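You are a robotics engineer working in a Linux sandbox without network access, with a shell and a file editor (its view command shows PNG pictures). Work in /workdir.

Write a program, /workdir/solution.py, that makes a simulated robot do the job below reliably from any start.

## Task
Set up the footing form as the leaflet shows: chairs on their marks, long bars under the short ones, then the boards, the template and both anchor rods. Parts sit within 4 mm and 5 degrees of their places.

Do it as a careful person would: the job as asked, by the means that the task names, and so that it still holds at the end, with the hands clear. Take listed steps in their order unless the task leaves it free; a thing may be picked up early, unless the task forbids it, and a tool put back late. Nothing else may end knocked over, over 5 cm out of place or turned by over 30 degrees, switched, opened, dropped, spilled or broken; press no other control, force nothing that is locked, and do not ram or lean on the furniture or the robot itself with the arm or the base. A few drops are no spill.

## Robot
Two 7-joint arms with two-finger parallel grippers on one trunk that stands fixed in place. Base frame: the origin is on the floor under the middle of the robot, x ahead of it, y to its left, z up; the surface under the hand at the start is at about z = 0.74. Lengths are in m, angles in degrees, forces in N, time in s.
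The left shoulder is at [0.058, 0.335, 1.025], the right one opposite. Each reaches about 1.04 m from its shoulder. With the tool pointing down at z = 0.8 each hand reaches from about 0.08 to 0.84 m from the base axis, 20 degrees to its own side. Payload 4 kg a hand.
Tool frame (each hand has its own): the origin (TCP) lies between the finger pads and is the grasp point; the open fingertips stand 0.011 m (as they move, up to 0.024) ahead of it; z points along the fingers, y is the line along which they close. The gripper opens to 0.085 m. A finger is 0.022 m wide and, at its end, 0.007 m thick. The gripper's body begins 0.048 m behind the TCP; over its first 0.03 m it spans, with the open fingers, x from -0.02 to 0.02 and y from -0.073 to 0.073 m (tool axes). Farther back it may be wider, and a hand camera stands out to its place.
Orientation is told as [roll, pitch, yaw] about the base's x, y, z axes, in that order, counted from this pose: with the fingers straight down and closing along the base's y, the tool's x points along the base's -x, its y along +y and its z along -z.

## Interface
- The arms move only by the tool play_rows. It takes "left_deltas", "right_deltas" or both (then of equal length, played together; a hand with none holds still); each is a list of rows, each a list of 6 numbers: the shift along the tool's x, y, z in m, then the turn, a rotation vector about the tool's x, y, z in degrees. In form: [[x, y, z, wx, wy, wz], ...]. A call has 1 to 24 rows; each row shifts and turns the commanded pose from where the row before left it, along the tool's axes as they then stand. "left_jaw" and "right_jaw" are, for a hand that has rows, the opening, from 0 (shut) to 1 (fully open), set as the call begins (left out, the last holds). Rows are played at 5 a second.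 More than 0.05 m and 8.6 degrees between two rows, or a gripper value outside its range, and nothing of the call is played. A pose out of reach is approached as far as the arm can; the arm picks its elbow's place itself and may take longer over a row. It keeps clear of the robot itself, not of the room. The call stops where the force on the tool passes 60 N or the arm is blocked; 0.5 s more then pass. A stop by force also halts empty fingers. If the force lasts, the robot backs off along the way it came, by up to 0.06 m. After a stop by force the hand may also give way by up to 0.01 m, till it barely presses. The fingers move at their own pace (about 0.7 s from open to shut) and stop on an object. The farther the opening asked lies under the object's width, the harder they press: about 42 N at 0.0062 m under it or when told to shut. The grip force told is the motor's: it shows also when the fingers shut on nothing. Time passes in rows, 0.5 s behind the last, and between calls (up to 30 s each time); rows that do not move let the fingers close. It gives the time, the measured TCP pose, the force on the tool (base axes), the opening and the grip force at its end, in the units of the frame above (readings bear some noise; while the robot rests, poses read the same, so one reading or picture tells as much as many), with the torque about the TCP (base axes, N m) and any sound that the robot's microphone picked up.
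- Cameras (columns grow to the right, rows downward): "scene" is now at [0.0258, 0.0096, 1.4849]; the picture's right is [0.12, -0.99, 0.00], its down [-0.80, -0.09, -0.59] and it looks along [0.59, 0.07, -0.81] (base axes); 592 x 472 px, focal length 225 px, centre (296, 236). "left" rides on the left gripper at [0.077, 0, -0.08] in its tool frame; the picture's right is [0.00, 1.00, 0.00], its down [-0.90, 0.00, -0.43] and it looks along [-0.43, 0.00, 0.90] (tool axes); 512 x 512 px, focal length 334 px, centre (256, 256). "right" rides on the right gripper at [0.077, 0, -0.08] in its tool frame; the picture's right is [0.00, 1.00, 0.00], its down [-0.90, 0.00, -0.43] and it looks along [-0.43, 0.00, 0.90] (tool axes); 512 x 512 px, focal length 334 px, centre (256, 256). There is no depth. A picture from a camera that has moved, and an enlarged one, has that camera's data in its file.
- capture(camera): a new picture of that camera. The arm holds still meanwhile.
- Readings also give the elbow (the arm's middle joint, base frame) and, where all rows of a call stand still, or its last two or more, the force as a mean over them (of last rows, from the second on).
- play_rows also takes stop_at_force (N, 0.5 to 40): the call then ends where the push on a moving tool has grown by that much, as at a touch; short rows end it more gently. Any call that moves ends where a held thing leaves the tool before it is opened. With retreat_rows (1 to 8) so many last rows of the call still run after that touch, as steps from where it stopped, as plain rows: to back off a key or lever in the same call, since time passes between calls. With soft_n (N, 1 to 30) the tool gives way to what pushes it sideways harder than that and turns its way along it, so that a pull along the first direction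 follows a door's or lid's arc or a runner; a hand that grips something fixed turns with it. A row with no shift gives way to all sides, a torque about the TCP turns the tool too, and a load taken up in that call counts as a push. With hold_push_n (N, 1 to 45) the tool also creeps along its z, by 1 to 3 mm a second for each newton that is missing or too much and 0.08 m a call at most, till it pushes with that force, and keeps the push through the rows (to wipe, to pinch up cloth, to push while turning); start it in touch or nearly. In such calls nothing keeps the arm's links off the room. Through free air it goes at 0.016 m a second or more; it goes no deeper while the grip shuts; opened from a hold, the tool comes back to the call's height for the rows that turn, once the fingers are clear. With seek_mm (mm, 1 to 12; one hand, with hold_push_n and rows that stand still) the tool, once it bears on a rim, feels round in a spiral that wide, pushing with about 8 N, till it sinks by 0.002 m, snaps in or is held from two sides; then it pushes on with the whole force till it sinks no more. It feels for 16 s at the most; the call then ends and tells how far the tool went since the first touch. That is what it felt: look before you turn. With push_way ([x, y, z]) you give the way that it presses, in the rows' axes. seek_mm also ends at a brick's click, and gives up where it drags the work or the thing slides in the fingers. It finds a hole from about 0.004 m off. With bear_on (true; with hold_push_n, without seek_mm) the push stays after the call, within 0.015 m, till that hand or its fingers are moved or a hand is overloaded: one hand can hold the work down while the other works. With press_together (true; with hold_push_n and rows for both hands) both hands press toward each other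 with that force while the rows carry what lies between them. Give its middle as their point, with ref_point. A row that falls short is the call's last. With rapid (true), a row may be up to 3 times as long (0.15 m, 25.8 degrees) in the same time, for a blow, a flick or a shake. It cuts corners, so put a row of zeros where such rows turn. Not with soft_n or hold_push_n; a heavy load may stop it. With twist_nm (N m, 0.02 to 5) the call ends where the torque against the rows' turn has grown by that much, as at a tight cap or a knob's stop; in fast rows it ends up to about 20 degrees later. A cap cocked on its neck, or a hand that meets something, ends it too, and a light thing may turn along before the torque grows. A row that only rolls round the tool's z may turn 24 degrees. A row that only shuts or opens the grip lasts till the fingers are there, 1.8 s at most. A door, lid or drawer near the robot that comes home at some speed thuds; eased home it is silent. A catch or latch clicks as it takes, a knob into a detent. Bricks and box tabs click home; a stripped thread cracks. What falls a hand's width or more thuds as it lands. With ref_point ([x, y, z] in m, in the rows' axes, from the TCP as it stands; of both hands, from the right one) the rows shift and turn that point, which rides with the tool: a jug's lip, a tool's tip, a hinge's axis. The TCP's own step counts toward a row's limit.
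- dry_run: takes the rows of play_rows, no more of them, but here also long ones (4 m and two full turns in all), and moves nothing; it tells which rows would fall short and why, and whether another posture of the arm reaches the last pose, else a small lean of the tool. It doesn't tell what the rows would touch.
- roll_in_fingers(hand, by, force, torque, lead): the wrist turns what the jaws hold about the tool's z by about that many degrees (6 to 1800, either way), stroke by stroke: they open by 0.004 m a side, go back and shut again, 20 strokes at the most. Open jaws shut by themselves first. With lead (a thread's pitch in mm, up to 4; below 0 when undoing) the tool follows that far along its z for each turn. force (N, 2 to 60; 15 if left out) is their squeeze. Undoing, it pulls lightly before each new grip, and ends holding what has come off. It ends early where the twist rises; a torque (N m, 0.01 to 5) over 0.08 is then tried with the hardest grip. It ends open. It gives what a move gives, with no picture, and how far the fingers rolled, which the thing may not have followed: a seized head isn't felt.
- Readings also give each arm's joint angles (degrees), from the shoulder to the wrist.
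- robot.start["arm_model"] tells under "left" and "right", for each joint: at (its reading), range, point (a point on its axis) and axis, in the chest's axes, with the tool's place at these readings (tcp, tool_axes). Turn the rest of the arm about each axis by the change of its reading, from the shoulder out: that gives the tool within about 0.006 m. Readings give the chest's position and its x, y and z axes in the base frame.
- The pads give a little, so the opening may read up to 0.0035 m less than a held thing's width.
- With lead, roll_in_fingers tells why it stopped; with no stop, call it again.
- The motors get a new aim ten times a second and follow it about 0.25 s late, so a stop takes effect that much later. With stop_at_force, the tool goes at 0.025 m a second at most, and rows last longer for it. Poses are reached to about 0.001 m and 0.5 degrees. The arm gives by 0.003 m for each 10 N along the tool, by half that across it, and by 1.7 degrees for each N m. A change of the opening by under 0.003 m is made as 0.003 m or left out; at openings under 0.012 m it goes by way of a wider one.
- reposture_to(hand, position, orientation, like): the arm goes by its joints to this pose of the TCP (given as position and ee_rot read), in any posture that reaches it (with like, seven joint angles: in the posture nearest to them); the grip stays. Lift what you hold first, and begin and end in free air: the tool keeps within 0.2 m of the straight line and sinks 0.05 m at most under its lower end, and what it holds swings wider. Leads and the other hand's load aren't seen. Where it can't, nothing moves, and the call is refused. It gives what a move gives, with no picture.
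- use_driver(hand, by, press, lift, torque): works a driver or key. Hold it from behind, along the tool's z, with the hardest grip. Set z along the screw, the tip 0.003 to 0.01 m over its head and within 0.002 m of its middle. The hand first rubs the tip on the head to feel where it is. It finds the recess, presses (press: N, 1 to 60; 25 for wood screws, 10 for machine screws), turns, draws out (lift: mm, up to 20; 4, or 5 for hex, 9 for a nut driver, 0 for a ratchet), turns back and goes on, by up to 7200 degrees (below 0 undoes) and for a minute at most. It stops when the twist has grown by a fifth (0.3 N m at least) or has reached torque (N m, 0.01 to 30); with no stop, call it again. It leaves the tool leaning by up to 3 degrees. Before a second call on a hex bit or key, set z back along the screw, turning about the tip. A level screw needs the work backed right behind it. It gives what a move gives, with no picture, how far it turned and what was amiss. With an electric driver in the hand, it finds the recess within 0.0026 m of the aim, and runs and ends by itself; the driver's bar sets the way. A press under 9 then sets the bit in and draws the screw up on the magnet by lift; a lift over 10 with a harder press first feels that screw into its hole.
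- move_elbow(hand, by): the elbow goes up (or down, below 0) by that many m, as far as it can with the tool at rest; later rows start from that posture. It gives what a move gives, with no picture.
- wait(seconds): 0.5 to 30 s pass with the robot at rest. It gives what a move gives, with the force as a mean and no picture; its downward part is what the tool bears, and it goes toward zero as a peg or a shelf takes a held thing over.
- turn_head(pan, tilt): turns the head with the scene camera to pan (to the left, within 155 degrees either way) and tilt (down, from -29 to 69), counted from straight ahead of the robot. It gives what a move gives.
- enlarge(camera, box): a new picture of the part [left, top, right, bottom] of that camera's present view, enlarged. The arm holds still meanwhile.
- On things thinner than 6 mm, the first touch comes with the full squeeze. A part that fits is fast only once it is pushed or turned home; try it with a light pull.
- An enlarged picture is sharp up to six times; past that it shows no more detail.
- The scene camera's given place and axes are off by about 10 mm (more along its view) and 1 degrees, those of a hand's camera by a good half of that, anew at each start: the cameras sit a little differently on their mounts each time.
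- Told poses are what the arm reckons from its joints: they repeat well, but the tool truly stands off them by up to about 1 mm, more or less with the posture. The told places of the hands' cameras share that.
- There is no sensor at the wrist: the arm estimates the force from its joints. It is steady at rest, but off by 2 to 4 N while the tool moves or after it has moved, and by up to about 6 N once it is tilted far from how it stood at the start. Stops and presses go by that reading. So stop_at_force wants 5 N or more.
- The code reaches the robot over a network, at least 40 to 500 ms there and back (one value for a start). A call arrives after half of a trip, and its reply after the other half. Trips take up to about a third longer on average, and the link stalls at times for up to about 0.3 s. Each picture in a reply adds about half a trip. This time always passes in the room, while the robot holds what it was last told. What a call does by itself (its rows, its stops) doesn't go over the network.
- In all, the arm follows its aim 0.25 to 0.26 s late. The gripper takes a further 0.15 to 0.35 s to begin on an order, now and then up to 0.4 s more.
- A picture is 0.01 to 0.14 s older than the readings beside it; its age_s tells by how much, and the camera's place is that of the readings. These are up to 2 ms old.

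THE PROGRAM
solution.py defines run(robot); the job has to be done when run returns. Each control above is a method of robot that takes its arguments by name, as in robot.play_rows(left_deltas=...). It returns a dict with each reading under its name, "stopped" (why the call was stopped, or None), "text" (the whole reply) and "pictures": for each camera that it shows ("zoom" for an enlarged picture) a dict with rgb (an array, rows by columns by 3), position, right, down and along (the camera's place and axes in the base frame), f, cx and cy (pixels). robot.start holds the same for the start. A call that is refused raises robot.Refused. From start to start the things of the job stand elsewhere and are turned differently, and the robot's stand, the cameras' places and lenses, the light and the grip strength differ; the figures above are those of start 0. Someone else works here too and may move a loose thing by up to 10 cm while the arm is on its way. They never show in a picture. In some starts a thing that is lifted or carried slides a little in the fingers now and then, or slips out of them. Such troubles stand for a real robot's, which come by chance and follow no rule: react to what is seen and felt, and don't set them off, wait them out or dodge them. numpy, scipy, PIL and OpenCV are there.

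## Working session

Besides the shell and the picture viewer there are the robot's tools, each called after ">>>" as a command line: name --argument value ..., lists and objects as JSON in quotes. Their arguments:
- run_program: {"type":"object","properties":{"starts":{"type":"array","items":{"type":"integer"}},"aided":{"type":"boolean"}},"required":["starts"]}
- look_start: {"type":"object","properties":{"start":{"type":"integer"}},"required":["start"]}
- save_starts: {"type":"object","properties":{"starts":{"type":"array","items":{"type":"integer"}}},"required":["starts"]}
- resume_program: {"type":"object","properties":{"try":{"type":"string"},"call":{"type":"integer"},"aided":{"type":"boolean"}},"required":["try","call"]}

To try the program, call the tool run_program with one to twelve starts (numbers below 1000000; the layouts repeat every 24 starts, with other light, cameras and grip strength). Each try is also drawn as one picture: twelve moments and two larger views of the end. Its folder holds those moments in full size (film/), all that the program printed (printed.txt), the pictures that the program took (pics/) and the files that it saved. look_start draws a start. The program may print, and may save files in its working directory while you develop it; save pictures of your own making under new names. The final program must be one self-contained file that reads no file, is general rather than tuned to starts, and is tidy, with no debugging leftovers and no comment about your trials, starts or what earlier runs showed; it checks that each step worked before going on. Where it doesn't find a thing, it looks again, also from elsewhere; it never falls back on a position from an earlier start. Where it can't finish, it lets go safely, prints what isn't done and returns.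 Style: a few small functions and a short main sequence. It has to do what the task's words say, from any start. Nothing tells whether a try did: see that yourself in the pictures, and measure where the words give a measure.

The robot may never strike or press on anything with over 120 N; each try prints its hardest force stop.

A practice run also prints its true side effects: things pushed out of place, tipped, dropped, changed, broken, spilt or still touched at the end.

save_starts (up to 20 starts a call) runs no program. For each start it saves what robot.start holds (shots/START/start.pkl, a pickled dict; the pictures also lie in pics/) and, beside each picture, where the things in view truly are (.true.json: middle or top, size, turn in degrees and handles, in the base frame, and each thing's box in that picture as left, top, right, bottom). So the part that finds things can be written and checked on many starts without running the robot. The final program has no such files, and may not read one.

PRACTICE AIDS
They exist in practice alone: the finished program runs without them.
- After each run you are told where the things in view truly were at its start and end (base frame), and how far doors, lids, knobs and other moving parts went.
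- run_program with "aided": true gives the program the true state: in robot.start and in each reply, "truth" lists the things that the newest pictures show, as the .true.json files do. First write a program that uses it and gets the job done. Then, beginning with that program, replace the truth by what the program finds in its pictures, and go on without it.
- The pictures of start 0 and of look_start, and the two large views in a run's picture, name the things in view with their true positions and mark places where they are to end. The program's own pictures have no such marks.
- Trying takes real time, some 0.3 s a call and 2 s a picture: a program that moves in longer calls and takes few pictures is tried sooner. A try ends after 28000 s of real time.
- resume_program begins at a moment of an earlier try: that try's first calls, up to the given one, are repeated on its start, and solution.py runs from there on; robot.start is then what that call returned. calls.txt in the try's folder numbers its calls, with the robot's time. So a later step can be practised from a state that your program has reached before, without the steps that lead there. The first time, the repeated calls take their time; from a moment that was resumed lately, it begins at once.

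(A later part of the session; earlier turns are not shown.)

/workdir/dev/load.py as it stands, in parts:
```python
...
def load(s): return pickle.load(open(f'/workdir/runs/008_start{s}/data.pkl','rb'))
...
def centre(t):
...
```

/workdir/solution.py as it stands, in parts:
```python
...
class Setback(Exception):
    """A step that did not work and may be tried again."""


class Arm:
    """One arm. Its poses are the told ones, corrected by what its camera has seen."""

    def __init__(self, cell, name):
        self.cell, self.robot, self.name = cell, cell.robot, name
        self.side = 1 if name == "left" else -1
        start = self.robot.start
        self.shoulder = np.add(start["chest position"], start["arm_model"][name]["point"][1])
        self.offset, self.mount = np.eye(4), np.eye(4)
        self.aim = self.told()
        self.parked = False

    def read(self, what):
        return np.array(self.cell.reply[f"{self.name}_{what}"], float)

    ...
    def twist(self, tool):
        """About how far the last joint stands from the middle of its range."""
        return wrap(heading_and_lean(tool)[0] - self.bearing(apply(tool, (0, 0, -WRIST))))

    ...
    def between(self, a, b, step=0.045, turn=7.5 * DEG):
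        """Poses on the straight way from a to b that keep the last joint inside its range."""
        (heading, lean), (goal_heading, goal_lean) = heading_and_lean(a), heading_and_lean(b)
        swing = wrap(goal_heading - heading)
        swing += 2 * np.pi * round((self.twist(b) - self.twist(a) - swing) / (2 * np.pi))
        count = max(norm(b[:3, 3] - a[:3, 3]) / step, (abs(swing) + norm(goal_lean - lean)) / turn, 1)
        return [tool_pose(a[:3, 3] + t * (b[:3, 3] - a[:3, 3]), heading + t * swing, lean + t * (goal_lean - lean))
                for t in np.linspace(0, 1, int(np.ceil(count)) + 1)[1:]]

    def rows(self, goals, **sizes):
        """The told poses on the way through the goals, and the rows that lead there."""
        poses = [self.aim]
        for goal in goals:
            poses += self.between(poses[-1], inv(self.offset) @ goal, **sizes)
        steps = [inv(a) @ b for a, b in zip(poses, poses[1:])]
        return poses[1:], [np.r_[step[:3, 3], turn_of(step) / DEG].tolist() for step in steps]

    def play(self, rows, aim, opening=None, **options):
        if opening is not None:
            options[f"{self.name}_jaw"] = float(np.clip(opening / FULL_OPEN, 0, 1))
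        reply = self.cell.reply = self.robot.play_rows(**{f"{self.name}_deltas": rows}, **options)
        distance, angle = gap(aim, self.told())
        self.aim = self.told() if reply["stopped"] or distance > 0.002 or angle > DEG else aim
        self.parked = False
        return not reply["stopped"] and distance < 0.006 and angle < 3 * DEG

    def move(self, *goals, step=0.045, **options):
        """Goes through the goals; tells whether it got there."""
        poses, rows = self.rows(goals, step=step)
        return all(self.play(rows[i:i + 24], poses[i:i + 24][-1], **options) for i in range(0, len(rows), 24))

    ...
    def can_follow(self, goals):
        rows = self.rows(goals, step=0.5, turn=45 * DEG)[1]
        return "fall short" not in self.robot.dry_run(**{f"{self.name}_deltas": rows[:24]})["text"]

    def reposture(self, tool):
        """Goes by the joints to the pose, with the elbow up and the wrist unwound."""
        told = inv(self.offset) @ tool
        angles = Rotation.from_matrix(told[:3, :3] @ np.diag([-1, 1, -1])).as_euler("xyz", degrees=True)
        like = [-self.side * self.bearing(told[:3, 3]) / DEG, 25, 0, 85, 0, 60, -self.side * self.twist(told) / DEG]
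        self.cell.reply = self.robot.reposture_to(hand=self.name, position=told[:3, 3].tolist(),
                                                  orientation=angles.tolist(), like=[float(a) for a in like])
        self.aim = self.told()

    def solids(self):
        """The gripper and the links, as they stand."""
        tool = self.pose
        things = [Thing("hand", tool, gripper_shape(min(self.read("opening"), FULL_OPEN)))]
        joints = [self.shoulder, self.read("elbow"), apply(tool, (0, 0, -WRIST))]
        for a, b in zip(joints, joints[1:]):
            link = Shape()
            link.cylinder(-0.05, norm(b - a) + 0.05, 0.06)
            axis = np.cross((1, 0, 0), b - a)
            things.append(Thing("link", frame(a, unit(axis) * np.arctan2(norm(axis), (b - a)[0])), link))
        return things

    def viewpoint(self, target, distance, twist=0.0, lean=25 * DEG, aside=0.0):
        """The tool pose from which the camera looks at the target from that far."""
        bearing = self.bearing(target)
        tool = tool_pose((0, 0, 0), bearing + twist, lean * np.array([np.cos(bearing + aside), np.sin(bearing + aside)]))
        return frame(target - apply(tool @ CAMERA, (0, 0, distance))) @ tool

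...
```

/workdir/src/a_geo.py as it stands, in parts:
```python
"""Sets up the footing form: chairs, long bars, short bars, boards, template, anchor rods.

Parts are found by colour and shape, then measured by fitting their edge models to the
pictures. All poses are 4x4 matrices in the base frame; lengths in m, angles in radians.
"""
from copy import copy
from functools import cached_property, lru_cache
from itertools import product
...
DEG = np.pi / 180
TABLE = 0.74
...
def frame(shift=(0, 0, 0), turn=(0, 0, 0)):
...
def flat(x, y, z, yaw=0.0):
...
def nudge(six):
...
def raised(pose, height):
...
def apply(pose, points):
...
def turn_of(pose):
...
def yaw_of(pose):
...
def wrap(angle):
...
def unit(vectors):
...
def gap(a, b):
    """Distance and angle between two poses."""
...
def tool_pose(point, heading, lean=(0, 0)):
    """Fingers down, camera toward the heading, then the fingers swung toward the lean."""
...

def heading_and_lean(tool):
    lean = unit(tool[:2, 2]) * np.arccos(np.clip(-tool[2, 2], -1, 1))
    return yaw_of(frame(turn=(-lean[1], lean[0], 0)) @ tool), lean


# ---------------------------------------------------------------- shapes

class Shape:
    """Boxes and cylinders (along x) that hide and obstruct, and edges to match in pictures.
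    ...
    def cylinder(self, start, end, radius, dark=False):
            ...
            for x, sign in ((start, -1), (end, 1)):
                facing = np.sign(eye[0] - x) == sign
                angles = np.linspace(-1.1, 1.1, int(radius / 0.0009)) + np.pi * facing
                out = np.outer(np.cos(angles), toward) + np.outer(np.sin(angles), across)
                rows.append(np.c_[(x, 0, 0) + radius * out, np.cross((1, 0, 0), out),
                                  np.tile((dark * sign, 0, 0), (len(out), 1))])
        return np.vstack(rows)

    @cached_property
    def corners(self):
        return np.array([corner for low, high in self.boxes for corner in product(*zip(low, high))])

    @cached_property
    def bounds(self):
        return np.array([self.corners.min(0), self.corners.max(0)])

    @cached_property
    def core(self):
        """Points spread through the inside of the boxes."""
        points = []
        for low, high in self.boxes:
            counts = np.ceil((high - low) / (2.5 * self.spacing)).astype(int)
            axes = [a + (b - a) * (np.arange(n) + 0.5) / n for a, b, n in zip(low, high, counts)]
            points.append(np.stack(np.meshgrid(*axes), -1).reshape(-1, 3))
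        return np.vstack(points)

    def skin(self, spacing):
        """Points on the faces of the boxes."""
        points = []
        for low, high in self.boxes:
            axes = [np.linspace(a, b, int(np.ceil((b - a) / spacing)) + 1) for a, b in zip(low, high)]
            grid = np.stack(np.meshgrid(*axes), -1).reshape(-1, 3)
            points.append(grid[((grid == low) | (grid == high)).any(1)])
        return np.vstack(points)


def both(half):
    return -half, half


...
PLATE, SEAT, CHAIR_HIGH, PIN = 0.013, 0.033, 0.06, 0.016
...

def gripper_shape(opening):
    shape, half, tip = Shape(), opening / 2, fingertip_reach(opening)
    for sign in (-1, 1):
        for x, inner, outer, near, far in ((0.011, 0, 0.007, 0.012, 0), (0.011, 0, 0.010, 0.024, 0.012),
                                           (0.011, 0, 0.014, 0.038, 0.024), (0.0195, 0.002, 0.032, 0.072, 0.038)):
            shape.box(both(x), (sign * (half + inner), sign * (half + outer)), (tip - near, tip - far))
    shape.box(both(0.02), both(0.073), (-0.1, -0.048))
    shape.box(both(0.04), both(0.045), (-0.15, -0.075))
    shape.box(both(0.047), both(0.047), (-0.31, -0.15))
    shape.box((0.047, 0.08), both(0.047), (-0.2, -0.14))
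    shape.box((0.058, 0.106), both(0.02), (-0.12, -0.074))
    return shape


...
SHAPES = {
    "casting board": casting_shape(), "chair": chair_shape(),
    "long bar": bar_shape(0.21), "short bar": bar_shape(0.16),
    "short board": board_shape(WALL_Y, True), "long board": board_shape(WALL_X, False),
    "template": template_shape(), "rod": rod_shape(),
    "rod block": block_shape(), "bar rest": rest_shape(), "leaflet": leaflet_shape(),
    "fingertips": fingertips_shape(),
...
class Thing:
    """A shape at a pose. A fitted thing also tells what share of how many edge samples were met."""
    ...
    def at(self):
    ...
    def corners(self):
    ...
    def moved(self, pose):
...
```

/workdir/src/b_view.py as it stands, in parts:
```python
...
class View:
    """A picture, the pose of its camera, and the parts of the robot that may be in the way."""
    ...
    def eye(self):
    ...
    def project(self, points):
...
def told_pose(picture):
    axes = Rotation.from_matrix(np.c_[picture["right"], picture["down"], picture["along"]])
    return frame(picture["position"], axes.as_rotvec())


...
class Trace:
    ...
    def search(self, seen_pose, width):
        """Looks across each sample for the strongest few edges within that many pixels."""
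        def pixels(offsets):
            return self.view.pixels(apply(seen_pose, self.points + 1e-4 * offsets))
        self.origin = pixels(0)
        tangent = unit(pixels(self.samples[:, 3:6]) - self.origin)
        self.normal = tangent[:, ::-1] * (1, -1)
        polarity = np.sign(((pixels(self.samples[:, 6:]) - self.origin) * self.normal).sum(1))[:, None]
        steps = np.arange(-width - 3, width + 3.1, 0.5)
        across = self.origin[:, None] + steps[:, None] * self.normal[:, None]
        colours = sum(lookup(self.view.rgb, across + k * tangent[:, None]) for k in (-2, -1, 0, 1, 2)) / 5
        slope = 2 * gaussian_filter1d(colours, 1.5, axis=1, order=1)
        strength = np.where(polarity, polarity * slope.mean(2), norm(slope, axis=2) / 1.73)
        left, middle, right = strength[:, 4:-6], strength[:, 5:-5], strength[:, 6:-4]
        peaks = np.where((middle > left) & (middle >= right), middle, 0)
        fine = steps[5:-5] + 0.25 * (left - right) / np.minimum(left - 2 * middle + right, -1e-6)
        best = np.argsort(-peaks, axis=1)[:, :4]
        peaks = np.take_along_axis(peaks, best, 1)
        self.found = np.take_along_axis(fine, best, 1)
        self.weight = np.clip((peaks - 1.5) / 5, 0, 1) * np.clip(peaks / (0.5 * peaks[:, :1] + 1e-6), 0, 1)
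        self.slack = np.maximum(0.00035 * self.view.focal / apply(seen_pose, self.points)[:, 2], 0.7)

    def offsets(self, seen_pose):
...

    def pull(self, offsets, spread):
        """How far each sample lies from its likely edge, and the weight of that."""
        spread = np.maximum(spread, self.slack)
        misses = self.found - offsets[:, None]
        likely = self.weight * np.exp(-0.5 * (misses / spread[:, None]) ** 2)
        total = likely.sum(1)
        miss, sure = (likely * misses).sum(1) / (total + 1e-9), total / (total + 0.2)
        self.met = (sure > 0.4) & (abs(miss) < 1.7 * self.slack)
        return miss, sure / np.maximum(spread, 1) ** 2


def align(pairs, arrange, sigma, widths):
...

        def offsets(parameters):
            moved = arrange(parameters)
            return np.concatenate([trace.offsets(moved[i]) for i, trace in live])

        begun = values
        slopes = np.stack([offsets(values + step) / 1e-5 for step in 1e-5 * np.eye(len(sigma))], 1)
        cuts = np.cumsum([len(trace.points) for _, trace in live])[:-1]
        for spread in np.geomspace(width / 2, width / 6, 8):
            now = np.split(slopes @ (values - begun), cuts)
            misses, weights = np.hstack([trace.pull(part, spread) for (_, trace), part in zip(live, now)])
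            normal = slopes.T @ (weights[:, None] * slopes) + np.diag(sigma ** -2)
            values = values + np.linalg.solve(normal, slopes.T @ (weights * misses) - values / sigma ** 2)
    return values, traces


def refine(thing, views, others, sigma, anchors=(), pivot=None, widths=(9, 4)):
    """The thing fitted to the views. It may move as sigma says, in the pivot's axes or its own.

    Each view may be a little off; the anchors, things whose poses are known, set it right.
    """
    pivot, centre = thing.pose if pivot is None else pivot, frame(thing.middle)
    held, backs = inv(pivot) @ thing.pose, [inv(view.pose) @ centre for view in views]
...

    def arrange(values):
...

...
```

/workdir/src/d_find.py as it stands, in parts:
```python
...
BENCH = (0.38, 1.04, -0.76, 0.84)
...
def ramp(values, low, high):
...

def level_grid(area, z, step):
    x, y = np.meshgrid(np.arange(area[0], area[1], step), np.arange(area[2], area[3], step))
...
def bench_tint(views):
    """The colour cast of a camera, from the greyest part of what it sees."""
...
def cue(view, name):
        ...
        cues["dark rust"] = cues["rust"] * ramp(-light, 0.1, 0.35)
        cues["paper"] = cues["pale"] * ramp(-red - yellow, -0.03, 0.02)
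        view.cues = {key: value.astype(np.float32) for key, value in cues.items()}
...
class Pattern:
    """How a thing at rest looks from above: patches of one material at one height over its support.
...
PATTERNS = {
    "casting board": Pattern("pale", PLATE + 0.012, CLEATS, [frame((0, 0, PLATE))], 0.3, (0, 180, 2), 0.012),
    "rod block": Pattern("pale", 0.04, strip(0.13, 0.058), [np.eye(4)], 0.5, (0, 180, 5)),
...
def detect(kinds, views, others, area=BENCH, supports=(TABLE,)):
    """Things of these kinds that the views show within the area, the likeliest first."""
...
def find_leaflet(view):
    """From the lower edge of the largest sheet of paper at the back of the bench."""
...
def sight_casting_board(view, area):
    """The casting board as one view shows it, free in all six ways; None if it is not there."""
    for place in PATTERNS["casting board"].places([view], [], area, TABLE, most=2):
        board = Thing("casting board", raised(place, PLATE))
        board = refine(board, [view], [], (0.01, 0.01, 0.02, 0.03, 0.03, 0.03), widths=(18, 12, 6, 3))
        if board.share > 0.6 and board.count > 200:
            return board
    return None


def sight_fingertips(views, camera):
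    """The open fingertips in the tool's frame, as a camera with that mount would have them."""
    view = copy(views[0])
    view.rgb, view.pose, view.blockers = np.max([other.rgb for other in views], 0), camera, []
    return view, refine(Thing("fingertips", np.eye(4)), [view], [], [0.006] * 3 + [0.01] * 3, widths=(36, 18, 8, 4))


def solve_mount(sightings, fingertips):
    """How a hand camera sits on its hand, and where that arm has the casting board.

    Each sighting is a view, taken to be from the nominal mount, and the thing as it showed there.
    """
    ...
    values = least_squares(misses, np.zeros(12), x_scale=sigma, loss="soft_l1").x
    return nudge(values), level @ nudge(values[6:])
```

```bash
cd /workdir && python3 - <<'EOF'
p='src/b_view.py'; s=open(p).read()
s=s.replace('''        """Looks across each sample for the strongest few edges within that many pixels."""
        def pixels(offsets):
            return self.view.pixels(apply(seen_pose, self.points + 1e-4 * offsets))
''','''        """Looks across each sample for the strongest few edges within about that distance."""
        def pixels(offsets):
            return self.view.pixels(apply(seen_pose, self.points + 1e-4 * offsets))
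        scale = self.view.focal / apply(seen_pose, self.points)[:, 2]
        self.width, self.slack = np.clip(round(width * np.median(scale)), 3, 45), np.maximum(0.00035 * scale, 0.7)
''')
s=s.replace("steps = np.arange(-width - 3, width + 3.1, 0.5)","steps = np.arange(-self.width - 3, self.width + 3.1, 0.5)")
s=s.replace('''        self.slack = np.maximum(0.00035 * self.view.focal / apply(seen_pose, self.points)[:, 2], 0.7)
''','')
s=s.replace('''    def pull(self, offsets, spread):''','''    def pull(self, offsets, narrowing):''')
s=s.replace("spread = np.maximum(spread, self.slack)","spread = np.maximum(self.width / narrowing, self.slack)")
s=s.replace("for spread in np.geomspace(width / 2, width / 6, 8):","for narrowing in np.geomspace(2, 6, 8):")
s=s.replace("trace.pull(part, spread)","trace.pull(part, narrowing)")
s=s.replace("pivot=None, widths=(9, 4)):","pivot=None, widths=(0.008, 0.003)):")
open(p,'w').write(s)

p='src/d_find.py'; s=open(p).read()
s=s.replace("widths=(18, 12, 6, 3))","widths=(0.018, 0.01, 0.005, 0.002))").replace("widths=(36, 18, 8, 4))","widths=(0.012, 0.006, 0.003, 0.001))")
s=s.replace('''        cues["paper"] =''','''        cues["wood"] = np.maximum(cues["pale"], ramp(yellow, 0.16, 0.24) * ramp(light, -0.4, -0.1))
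        cues["paper"] =''')
s=s.replace('"casting board": Pattern("pale"','"casting board": Pattern("wood"')
s=s.replace('''def sight_fingertips(views, camera):
    """The open fingertips in the tool's frame, as a camera with that mount would have them."""
    view = copy(views[0])
    view.rgb, view.pose, view.blockers = np.max([other.rgb for other in views], 0), camera, []
    return view, refine(Thing("fingertips", np.eye(4)), [view], [], [0.006] * 3 + [0.01] * 3, widths=(0.012, 0.006, 0.003, 0.001))
''','''def sight_fingertips(pictures):
    """Where the camera sits on the hand, judged by the open fingertips alone, and that sighting."""
    view = View({**pictures[0], "rgb": np.max([picture["rgb"] for picture in pictures], 0)}, CAMERA)
    tips = refine(Thing("fingertips", np.eye(4)), [view], [], [0.008] * 3 + [1e-4] * 3,
                  widths=(0.013, 0.006, 0.003, 0.001))
    view.pose = inv(tips.pose) @ CAMERA
    return view, tips.moved(np.eye(4))
''')
s=s.replace("Each sighting is a view, taken to be from the nominal mount, and the thing as it showed there.","Each sighting is a view, taken to be from the fingertips' mount, and the thing as it showed there.")
s=s.replace("    return nudge(values), level @ nudge(values[6:])","    return fingertips[0].pose @ nudge(values), level @ nudge(values[6:])")
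open(p,'w').write(s)

p='src/a_geo.py'; s=open(p).read()
s=s.replace('from copy import copy\n','from collections import namedtuple\n')
a=s.index('def heading_and_lean'); b=s.index('# ---------------------------------------------------------------- shapes')
s=s[:a]+'''def heading_and_lean(tools):
    x, z = tools[..., :3, 0], tools[..., :3, 2]
    ahead = x[..., :2] + z[..., :2] * x[..., 2:] / (1.000001 - z[..., 2:])
    return np.arctan2(ahead[..., 1], ahead[..., 0]), unit(z[..., :2]) * np.arccos(np.clip(-z[..., 2:], -1, 1))


'''+s[b:]
a=s.index('    def skin(self'); b=s.index('def both(')
s=s[:a]+'''    @cached_property
    def skin(self):
        """Points on the faces of the boxes, closer on the thin ones."""
        points = []
        for low, high in self.boxes:
            spacing = np.clip((high - low).min() / 3, 0.003, 0.012)
            axes = [np.linspace(a, b, int(np.ceil((b - a) / spacing)) + 1) for a, b in zip(low, high)]
            grid = np.stack(np.meshgrid(*axes), -1).reshape(-1, 3)
            points.append(grid[((grid == low) | (grid == high)).any(1)])
        return np.vstack(points)


'''+s[b:]
s=s.replace("def gripper_shape(opening):","@lru_cache(None)\ndef gripper_shape(opening):")
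s=s.replace("shape.box(both(0.047), both(0.047), (-0.31, -0.15))","shape.box(both(0.047), both(0.047), (-0.36, -0.15))")
open(p,'w').write(s)
EOF
cat > src/c_arm.py <<'EOF'


# ---------------------------------------------------------------- arms

UPPER_ARM, FOREARM, WRIST, REACH, FULL_OPEN = 0.4208, 0.3143, 0.3095, 0.729, 0.085
CAMERA = frame((0.077, 0, -0.08), (0, -25.5 * DEG, 0)) @ flat(0, 0, 0, np.pi / 2)


class Setback(Exception):
    """A step that did not work and may be tried again."""


class Arm:
    """One arm. Its poses are the told ones, corrected by what its camera has seen."""

    def __init__(self, cell, name):
        self.cell, self.robot, self.name = cell, cell.robot, name
        self.side = 1 if name == "left" else -1
        start = self.robot.start
        self.shoulder = np.add(start["chest position"], start["arm_model"][name]["point"][1])
        self.home = tool_pose((0.33, 0.52 * self.side, 1.05), 0.5 * self.side)
        self.offset, self.camera, self.tint = np.eye(4), CAMERA, 0.0
        self.aim = self.told()
        self.load = None  # the part in the fingers, in the tool's frame

    def read(self, what):
        return np.array(self.cell.reply[f"{self.name}_{what}"], float)

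    def told(self):
        turn = Rotation.from_euler("xyz", self.read("ee_rot"), degrees=True).as_rotvec()
        return frame(self.read("position"), turn) @ np.diag([-1., 1, -1, 1])

    @property
    def pose(self):
        return self.offset @ self.told()

    @property
    def opening(self):
        return min(round(float(self.read("opening")), 3), FULL_OPEN)

    def span(self, tools):
        """From the shoulder to the wrist."""
        return tools[..., :3, 3] - WRIST * tools[..., :3, 2] - self.shoulder

    def twist(self, tools):
        """About how far the last joint stands from the middle of its range."""
        span = self.span(tools)
        return wrap(heading_and_lean(tools)[0] - np.arctan2(span[..., 1], span[..., 0]))

    def strain(self, tools):
        """How awkward each pose is with the elbow up; infinite out of reach."""
        length, along = norm(self.span(tools), axis=-1), unit(self.span(tools))
        cosine = np.clip((FOREARM ** 2 + length ** 2 - UPPER_ARM ** 2) / (2 * FOREARM * length), -1, 1)[..., None]
        forearm = cosine * along - np.sqrt(1 - cosine ** 2) * unit((0, 0, 1) - along[..., 2:] * along)
        bend = np.arccos(np.clip((forearm * tools[..., :3, 2]).sum(-1), -1, 1)) / DEG
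        twist = abs(self.twist(tools)) / DEG
        strain = (np.maximum(abs(length - 0.52) - 0.14, 0) / 0.04) ** 2 + (twist / 100) ** 4 \
            + (np.maximum(abs(bend - 55) - 35, 0) / 15) ** 2
        return np.where((length > 0.28) & (length < REACH) & (bend < 112) & (twist < 140), strain, np.inf)

    def drawn_in(self, tool):
        """The pose, moved toward the shoulder on its level if it is out of reach."""
        span = self.span(tool)
        excess = norm(span[:2]) - np.sqrt(max(REACH ** 2 - span[2] ** 2, 0.01))
        return frame(np.r_[-max(excess, 0) * unit(span[:2]), 0]) @ tool

    def between(self, a, b, step=0.045, turn=7.5 * DEG):
        """Poses on the straight way from a to b that keep the last joint inside its range."""
        (heading, lean), (goal_heading, goal_lean) = heading_and_lean(a), heading_and_lean(b)
        swing = wrap(goal_heading - heading)
        swing += 2 * np.pi * round((self.twist(b) - self.twist(a) - swing) / (2 * np.pi))
        count = max(norm(b[:3, 3] - a[:3, 3]) / step, (abs(swing) + norm(goal_lean - lean)) / turn, 1)
        return [tool_pose(a[:3, 3] + t * (b[:3, 3] - a[:3, 3]), heading + t * swing, lean + t * (goal_lean - lean))
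                for t in np.linspace(0, 1, int(np.ceil(count - 0.02)) + 1)[1:]]

    def rows(self, goals, **sizes):
        """The told poses on the way through the goals, and the rows that lead there."""
        poses = [self.aim]
        for goal in goals:
            poses += self.between(poses[-1], inv(self.offset) @ goal, **sizes)
        steps = [inv(a) @ b for a, b in zip(poses, poses[1:])]
        return poses[1:], [np.r_[step[:3, 3], turn_of(step) / DEG].tolist() for step in steps]

    def play(self, rows, aim, **options):
        reply = self.cell.reply = self.robot.play_rows(**{f"{self.name}_deltas": rows}, **options)
        distance, angle = gap(aim, self.told())
        self.aim = self.told() if reply["stopped"] or distance > 0.002 or angle > DEG else aim
        return not reply["stopped"] and distance < 0.008 and angle < 4 * DEG

    def move(self, *goals, step=0.045, **options):
        """Goes through the goals; tells whether it got there."""
        poses, rows = self.rows(goals, step=step)
        return all(self.play(rows[i:i + 24], poses[i:i + 24][-1], **options) for i in range(0, len(rows), 24))

    def set_jaws(self, opening):
        self.play([[0.0] * 6] * 2, self.aim, **{f"{self.name}_jaw": float(np.clip(opening / FULL_OPEN, 0, 1))})

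    def can_follow(self, goals):
        rows = self.rows(goals, step=0.5, turn=45 * DEG)[1]
        return "fall short" not in self.robot.dry_run(**{f"{self.name}_deltas": rows[:24]})["text"]

    def reposture(self, tool):
        """Goes by the joints to the pose, with the elbow up and the wrist unwound."""
        told = inv(self.offset) @ tool
        angles = Rotation.from_matrix(told[:3, :3] @ np.diag([-1, 1, -1])).as_euler("xyz", degrees=True)
        bearing = np.arctan2(*self.span(told)[1::-1])
        like = [-self.side * bearing / DEG, 25, 0, 85, 0, 60, -self.side * self.twist(told) / DEG]
        self.cell.reply = self.robot.reposture_to(hand=self.name, position=told[:3, 3].tolist(),
                                                  orientation=angles.tolist(), like=[float(a) for a in like])
        self.aim = self.told()

    def solids(self):
        """The gripper and the links, as they stand."""
        things = [Thing("hand", self.pose, gripper_shape(self.opening))]
        joints = [self.shoulder, self.read("elbow"), self.shoulder + self.span(self.pose)]
        for a, b in zip(joints, joints[1:]):
            link = Shape()
            link.cylinder(-0.05, norm(b - a) + 0.05, 0.06)
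            axis = np.cross((1, 0, 0), b - a)
            things.append(Thing("link", frame(a, unit(axis) * np.arctan2(norm(axis), (b - a)[0])), link))
        return things

    def viewpoint(self, target, distance, twist, lean, aside):
        """The tool pose from which the camera looks at the target from that far."""
        bearing = np.arctan2(*(target - self.shoulder)[1::-1])
        tool = tool_pose((0, 0, 0), bearing + twist, lean * np.array([np.cos(bearing + aside), np.sin(bearing + aside)]))
        return frame(target - apply(tool @ CAMERA, (0, 0, distance))) @ tool


@lru_cache(None)
def hand_points(*openings):
    """Points on the gripper at these openings, and the room that each wants on top of the least."""
    points = np.unique(np.vstack([gripper_shape(opening).skin for opening in openings]), axis=0)
    return points, np.interp(-points[:, 2], (0.015, 0.05, 0.1, 0.3), (0, 0.003, 0.006, 0.02))


def clearance(points, margins, things, limit):
    """The least room between the points and the things, up to the limit."""
    least = limit
    for thing in things:
        low = points[:, 2] < thing.corners[:, 2].max() + limit + 0.02
        if low.any():
            least = min(least, (thing.distance(points[low], limit + 0.02) - margins[low]).min())
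    return least
EOF
cat > src/e_cell.py <<'EOF'


# ---------------------------------------------------------------- the cell

PARTS = {"long board": 2, "short board": 2, "template": 1, "chair": 4, "long bar": 2, "short bar": 2, "rod": 2}
SEARCH_ORDER = (["long board", "short board"], ["template"], ["chair"], ["long bar", "short bar"], ["rod"])
TILES = ((-0.76, -0.2), (-0.3, 0.3), (0.2, 0.84))
CALIBRATION_VIEWS = ((0.33, 0, 28, 0), (0.3, 95, 22, -10), (0.26, 40, 38, 25), (0.28, -45, 35, -25), (0.32, -100, 22, 10))
SURVEY_SPOTS = ((0.55, 0.52), (0.8, 0.5), (0.84, 0.22), (0.58, 0.24))


class Cell:
    """The robot, its cameras, and what is known to stand on the bench."""

    def __init__(self, robot):
        self.robot, self.reply = robot, robot.start
        self.arms = [Arm(self, "right"), Arm(self, "left")]
        self.head, self.tint, self.wide = np.eye(4), 0.0, None
        self.base, self.fixtures, self.parts = None, [], []
        self.floor = TABLE + 0.11

    def things(self, but=None):
        return [thing for thing in [*self.fixtures, *self.parts] if thing is not but]

    def blockers(self):
        return [solid for arm in self.arms for solid in arm.solids()]

    def hand_picture(self, arm):
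        return self.robot.capture(camera=arm.name)["pictures"][arm.name]

    def hand_view(self, arm):
        return View(self.hand_picture(arm), arm.pose @ arm.camera, self.blockers(), arm.tint)

    def scene_view(self, points):
        """An enlarged picture that holds the points."""
        pixels, size = self.wide.project(points), np.array(self.wide.rgb.shape[1::-1])
        middle, half = (pixels.min(0) + pixels.max(0)) / 2, np.maximum(np.ptp(pixels, axis=0) / 2, size / 12)
        box = np.clip([middle - half, middle + half], 0, size).ravel()
        picture = self.robot.enlarge(camera="scene", box=[int(side) for side in box])["pictures"]["zoom"]
        return View(picture, self.head @ told_pose(picture), self.blockers(), self.tint)

    def tiles(self):
        return [self.scene_view(list(product((0.4, 1.0), span, (TABLE, TABLE + 0.06)))) for span in TILES]

    def room(self, arm, tool):
        """How far the hand and its load would be from everything."""
        points, margins = hand_points(arm.opening)
        if arm.load:
            carried = apply(arm.load.pose, arm.load.shape.skin)
            points, margins = np.vstack([points, carried]), np.r_[margins, np.zeros(len(carried))]
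        points = apply(tool, points)
        return min(clearance(points, margins, self.things(), 0.04), (points[:, 2] - margins).min() - self.floor)

    def travel(self, arm, goal):
        """Takes the hand up, over everything on the bench, and down to the goal."""
        for other in self.arms:
            if other is not arm and goal is not arm.home:
                self.park(other)
        start = arm.pose
        for level in max(start[2, 3], goal[2, 3]) + np.arange(0, 0.3, 0.025):
            ends = [raised(pose, level - pose[2, 3]) for pose in (start, goal)]
            way = [arm.drawn_in(pose) for pose in [ends[0], *arm.between(*ends)]]
            if all(self.room(arm, pose) > 0.02 for pose in way):
                break
        else:
            raise Setback("no free way")
        for leg in (way[:1], way[1:], [goal]):
            if any(gap(arm.pose, pose) > (0.001, 0) or gap(arm.pose, pose)[1] > DEG for pose in leg) and not arm.move(*leg):
                raise Setback(f"the {arm.name} arm did not get there")

    def park(self, arm):
        if gap(arm.pose, arm.home)[0] > 0.02:
            self.travel(arm, arm.home)

    def go_look(self, arm, target, distance=0.32, twist=0, lean=25, aside=0):
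        """Brings the camera over the target, leaning more where it has to; tells whether it can."""
        for more in range(0, 40, 5):
            tool = arm.viewpoint(np.array(target), distance, twist * DEG, (lean + more) * DEG, aside * DEG)
            if arm.strain(tool) < 4.5 and self.room(arm, tool) > 0.02:
                self.travel(arm, tool)
                return True
        return False

    def calibrate_hand(self, arm, around):
        """Measures the camera's mount; gives the casting board's pose by that arm's readings."""
        shots = [(self.hand_picture(arm), arm.pose, self.blockers())
                 for view in CALIBRATION_VIEWS if self.go_look(arm, around, *view)]
        fingertips = sight_fingertips([shot[0] for shot in shots])
        views = [View(picture, tool @ fingertips[0].pose, blockers) for picture, tool, blockers in shots]
        arm.tint, sightings = bench_tint(views), []
        for view in views:
            view.tint = arm.tint
            sightings += [(view, board) for board in sight_casting_board(view, area_around(around, 0.24))]
        if len(sightings) < 2:
            raise Setback(f"the {arm.name} camera does not show the casting board")
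        arm.camera, pose = solve_mount(sightings, fingertips)
        return pose

    def calibrate(self):
        """Sets all three cameras right by the casting board."""
        self.reply = self.robot.turn_head(pan=0, tilt=50)
        for arm in self.arms:
            arm.reposture(arm.home)
        picture = self.robot.capture(camera="scene")["pictures"]["scene"]
        self.head, self.wide = np.eye(4), View(picture, told_pose(picture))
        tiles = self.tiles()
        self.tint = bench_tint(tiles)
        for view in tiles:
            view.tint = self.tint
        seen = [board for view in (tiles[1], tiles[0], tiles[2]) for board in sight_casting_board(view, BENCH)]
        if not seen:
            raise Setback("the casting board is not in view")
        seen, self.fixtures = seen[0].pose, find_leaflet(tiles[1])
        poses = [self.calibrate_hand(arm, (*seen[:2, 3], TABLE + PLATE)) for arm in self.arms]
        pose = flat(*(poses[0] + poses[1])[:2, 3] / 2, TABLE + PLATE, yaw_of(poses[0]))
        for arm, own in zip(self.arms, poses):
            arm.offset = frame(pose[:3, 3] - own[:3, 3])
        self.head = pose @ flat(0, 0, 0, np.pi * (pose[:3, 0] @ seen[:3, 0] < 0)) @ inv(seen)
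        self.base = Thing("casting board", pose)

    def overview(self):
        """Pictures of the whole bench from the head and from both hands."""
        views = []
        for arm in self.arms[::-1]:
            spots = [(x, arm.side * y) for x, y in SURVEY_SPOTS] + [self.base.at[:2] + (0.17, 0)] * (arm.side < 0)
            views += [self.hand_view(arm) for spot in spots if self.go_look(arm, (*spot, TABLE))]
            self.park(arm)
        return self.tiles() + views

    def take_stock(self, views):
        """Finds the fixtures and the parts."""
        self.fixtures = [self.base, *find_leaflet(views[1])]
        for kind in ("rod block", "bar rest"):
            self.fixtures += detect([kind], views, self.fixtures)[:1]
        self.find_parts(views)
        self.floor = TABLE

    def find_parts(self, views):
        """Adds the parts that are not accounted for."""
        for kinds in SEARCH_ORDER:
            kinds = [kind for kind in kinds if self.missing(kind)]
            supports = (TABLE, TABLE + PLATE) if any("bar" in kind for kind in kinds) else (TABLE,)
            for thing in detect(kinds, views, self.things(), supports=supports):
                if self.missing(thing.kind):
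                    self.parts.append(thing)

    def missing(self, kind):
        return PARTS[kind] - sum(part.kind == kind for part in self.parts)
EOF
python3 - <<'EOF'
p='/workdir/src/d_find.py'; s=open(p).read()
s=s.replace('''free in all six ways; None if it is not there."""''','''free in all six ways, in a list that is empty without it."""''')
s=s.replace('''            return board
    return None''','''            return [board]
    return []''')
s=s.replace('''def level_grid(''','''def area_around(point, half):
    return point[0] - half, point[0] + half, point[1] - half, point[1] + half


def level_grid(''')
open(p,'w').write(s)
EOF
cat > dev/collect2.py <<'EOF'

import pickle
def run(robot):
    c=Cell(robot); truth={}
    for name in ('capture','enlarge'):
        def wrapper(f):
            def g(**k):
                r=f(**k)
                for t in r.get('truth',[]): truth[(t['name'],round(t['centre'][0],2),round(t['centre'][1],2))]=t
                return r
            return g
        setattr(robot,name,wrapper(getattr(robot,name)))
    c.calibrate(); vs=c.overview()
    def pack(v): return dict(rgb=v.rgb.astype(np.uint8),f=v.focal,cx=v.centre[0]+.5,cy=v.centre[1]+.5,pose=v.pose,tint=v.tint,blockers=[(b.kind,b.pose,b.shape.boxes,b.shape.cylinders) for b in v.blockers])
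    pickle.dump(([pack(v) for v in vs],list(truth.values()),{k:v for k,v in robot.start.items() if k!='pictures'},c.base.pose),open('data.pkl','wb'))
    print(len(vs))
EOF
cat > dev/build.sh <<'EOF'
#!/bin/sh
cd /workdir && cat src/*.py "$@" > solution.py && python3 -m pyflakes solution.py 2>/dev/null; python3 -c "import ast;ast.parse(open('/workdir/solution.py').read())"
EOF
chmod +x dev/build.sh; dev/build.sh dev/collect2.py; wc -l solution.py
```

```text
1122 solution.py
```

>>> run_program --starts '[24,38]' --aided true

```text
start 24: the program ran to its end; ended at 129 s after 79 calls; force stops 0; side effects: none; picture: runs/009_start24/film.png
truly, at the start (base frame, m): casting board middle [0.63, 0.11, 0.753], turned -92.0 degrees; bar chair middle [0.474, -0.285, 0.77], turned -23.0 degrees; bar chair middle [0.594, -0.378, 0.77], turned -84.0 degrees; bar chair middle [0.646, -0.458, 0.77], turned 108.0 degrees; bar chair middle [0.852, -0.188, 0.77], turned 54.0 degrees; long rebar middle [0.585, -0.132, 0.759], turned 0.0 degrees; long rebar middle [0.585, -0.216, 0.759], turned 0.0 degrees; short rebar middle [0.585, -0.174, 0.759], turned 0.0 degrees; short rebar middle [0.718, -0.359, 0.746], turned 105.0 degrees; short form board middle [0.654, 0.333, 0.792], turned -1.0 degrees; short form board middle [0.64, 0.384, 0.792], turned -1.0 degrees; long form board middle [0.645, 0.429, 0.784], turned 3.0 degrees; long form board middle [0.627, 0.475, 0.784], turned 0.0 degrees; anchor template middle [0.65, 0.59, 0.749], turned 156.0 degrees; anchor rod middle [0.83, 0.051, 0.753], turned 9.0 degrees; anchor rod middle [0.801, -0.406, 0.753], turned -20.0 degrees
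truly, at the end (base frame, m): casting board middle [0.63, 0.11, 0.753], turned -92.0 degrees; bar chair middle [0.474, -0.285, 0.77], turned -23.0 degrees; bar chair middle [0.594, -0.378, 0.77], turned -84.0 degrees; bar chair middle [0.646, -0.458, 0.77], turned 108.0 degrees; bar chair middle [0.852, -0.188, 0.77], turned 54.0 degrees; long rebar middle [0.585, -0.132, 0.759], turned 0.0 degrees; long rebar middle [0.585, -0.216, 0.759], turned 0.0 degrees; short rebar middle [0.585, -0.174, 0.759], turned 0.0 degrees; short rebar middle [0.718, -0.359, 0.746], turned 105.0 degrees; short form board middle [0.654, 0.333, 0.792], turned -1.0 degrees; short form board middle [0.64, 0.384, 0.792], turned -1.0 degrees; long form board middle [0.645, 0.429, 0.784], turned 3.0 degrees; long form board middle [0.627, 0.475, 0.784], turned 0.0 degrees; anchor template middle [0.65, 0.59, 0.749], turned 156.0 degrees; anchor rod middle [0.83, 0.051, 0.753], turned 9.0 degrees; anchor rod middle [0.801, -0.406, 0.753], turned -20.0 degrees
12

start 38: the program ran to its end; ended at 135 s after 83 calls; force stops 0; side effects: none; picture: runs/009_start38/film.png
truly, at the start (base frame, m): casting board middle [0.695, -0.023, 0.753], turned 180.0 degrees; bar chair middle [0.715, -0.548, 0.77], turned 102.0 degrees; bar chair middle [0.65, -0.479, 0.77], turned -97.0 degrees; bar chair middle [0.832, -0.462, 0.77], turned 1.0 degrees; bar chair middle [0.666, -0.612, 0.77], turned 98.0 degrees; long rebar middle [0.603, -0.271, 0.759], turned 8.0 degrees; long rebar middle [0.615, -0.354, 0.759], turned 8.0 degrees; short rebar middle [0.609, -0.312, 0.759], turned 8.0 degrees; short rebar middle [0.542, -0.539, 0.746], turned -45.0 degrees; short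 form board middle [0.733, 0.169, 0.792], turned 1.0 degrees; short form board middle [0.713, 0.234, 0.792], turned 3.0 degrees; long form board middle [0.679, 0.28, 0.784], turned 0.0 degrees; long form board middle [0.714, 0.328, 0.784], turned -3.0 degrees; anchor template middle [0.71, 0.424, 0.749], turned 11.0 degrees; anchor rod middle [0.74, -0.4, 0.753], turned -178.0 degrees; anchor rod middle [0.888, -0.347, 0.753], turned 146.0 degrees
truly, at the end (base frame, m): casting board middle [0.695, -0.023, 0.753], turned 180.0 degrees; bar chair middle [0.715, -0.548, 0.77], turned 102.0 degrees; bar chair middle [0.65, -0.479, 0.77], turned -97.0 degrees; bar chair middle [0.832, -0.462, 0.77], turned 1.0 degrees; bar chair middle [0.666, -0.612, 0.77], turned 98.0 degrees; long rebar middle [0.603, -0.271, 0.759], turned 8.0 degrees; long rebar middle [0.615, -0.354, 0.759], turned 8.0 degrees; short rebar middle [0.609, -0.312, 0.759], turned 8.0 degrees; short rebar middle [0.542, -0.539, 0.746], turned -45.0 degrees; short form board middle [0.733, 0.169, 0.792], turned 1.0 degrees; short form board middle [0.713, 0.234, 0.792], turned 3.0 degrees; long form board middle [0.679, 0.28, 0.784], turned 0.0 degrees; long form board middle [0.714, 0.328, 0.784], turned -3.0 degrees; anchor template middle [0.71, 0.424, 0.749], turned 11.0 degrees; anchor rod middle [0.74, -0.4, 0.753], turned -178.0 degrees; anchor rod middle [0.888, -0.347, 0.753], turned 146.0 degrees
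12
```

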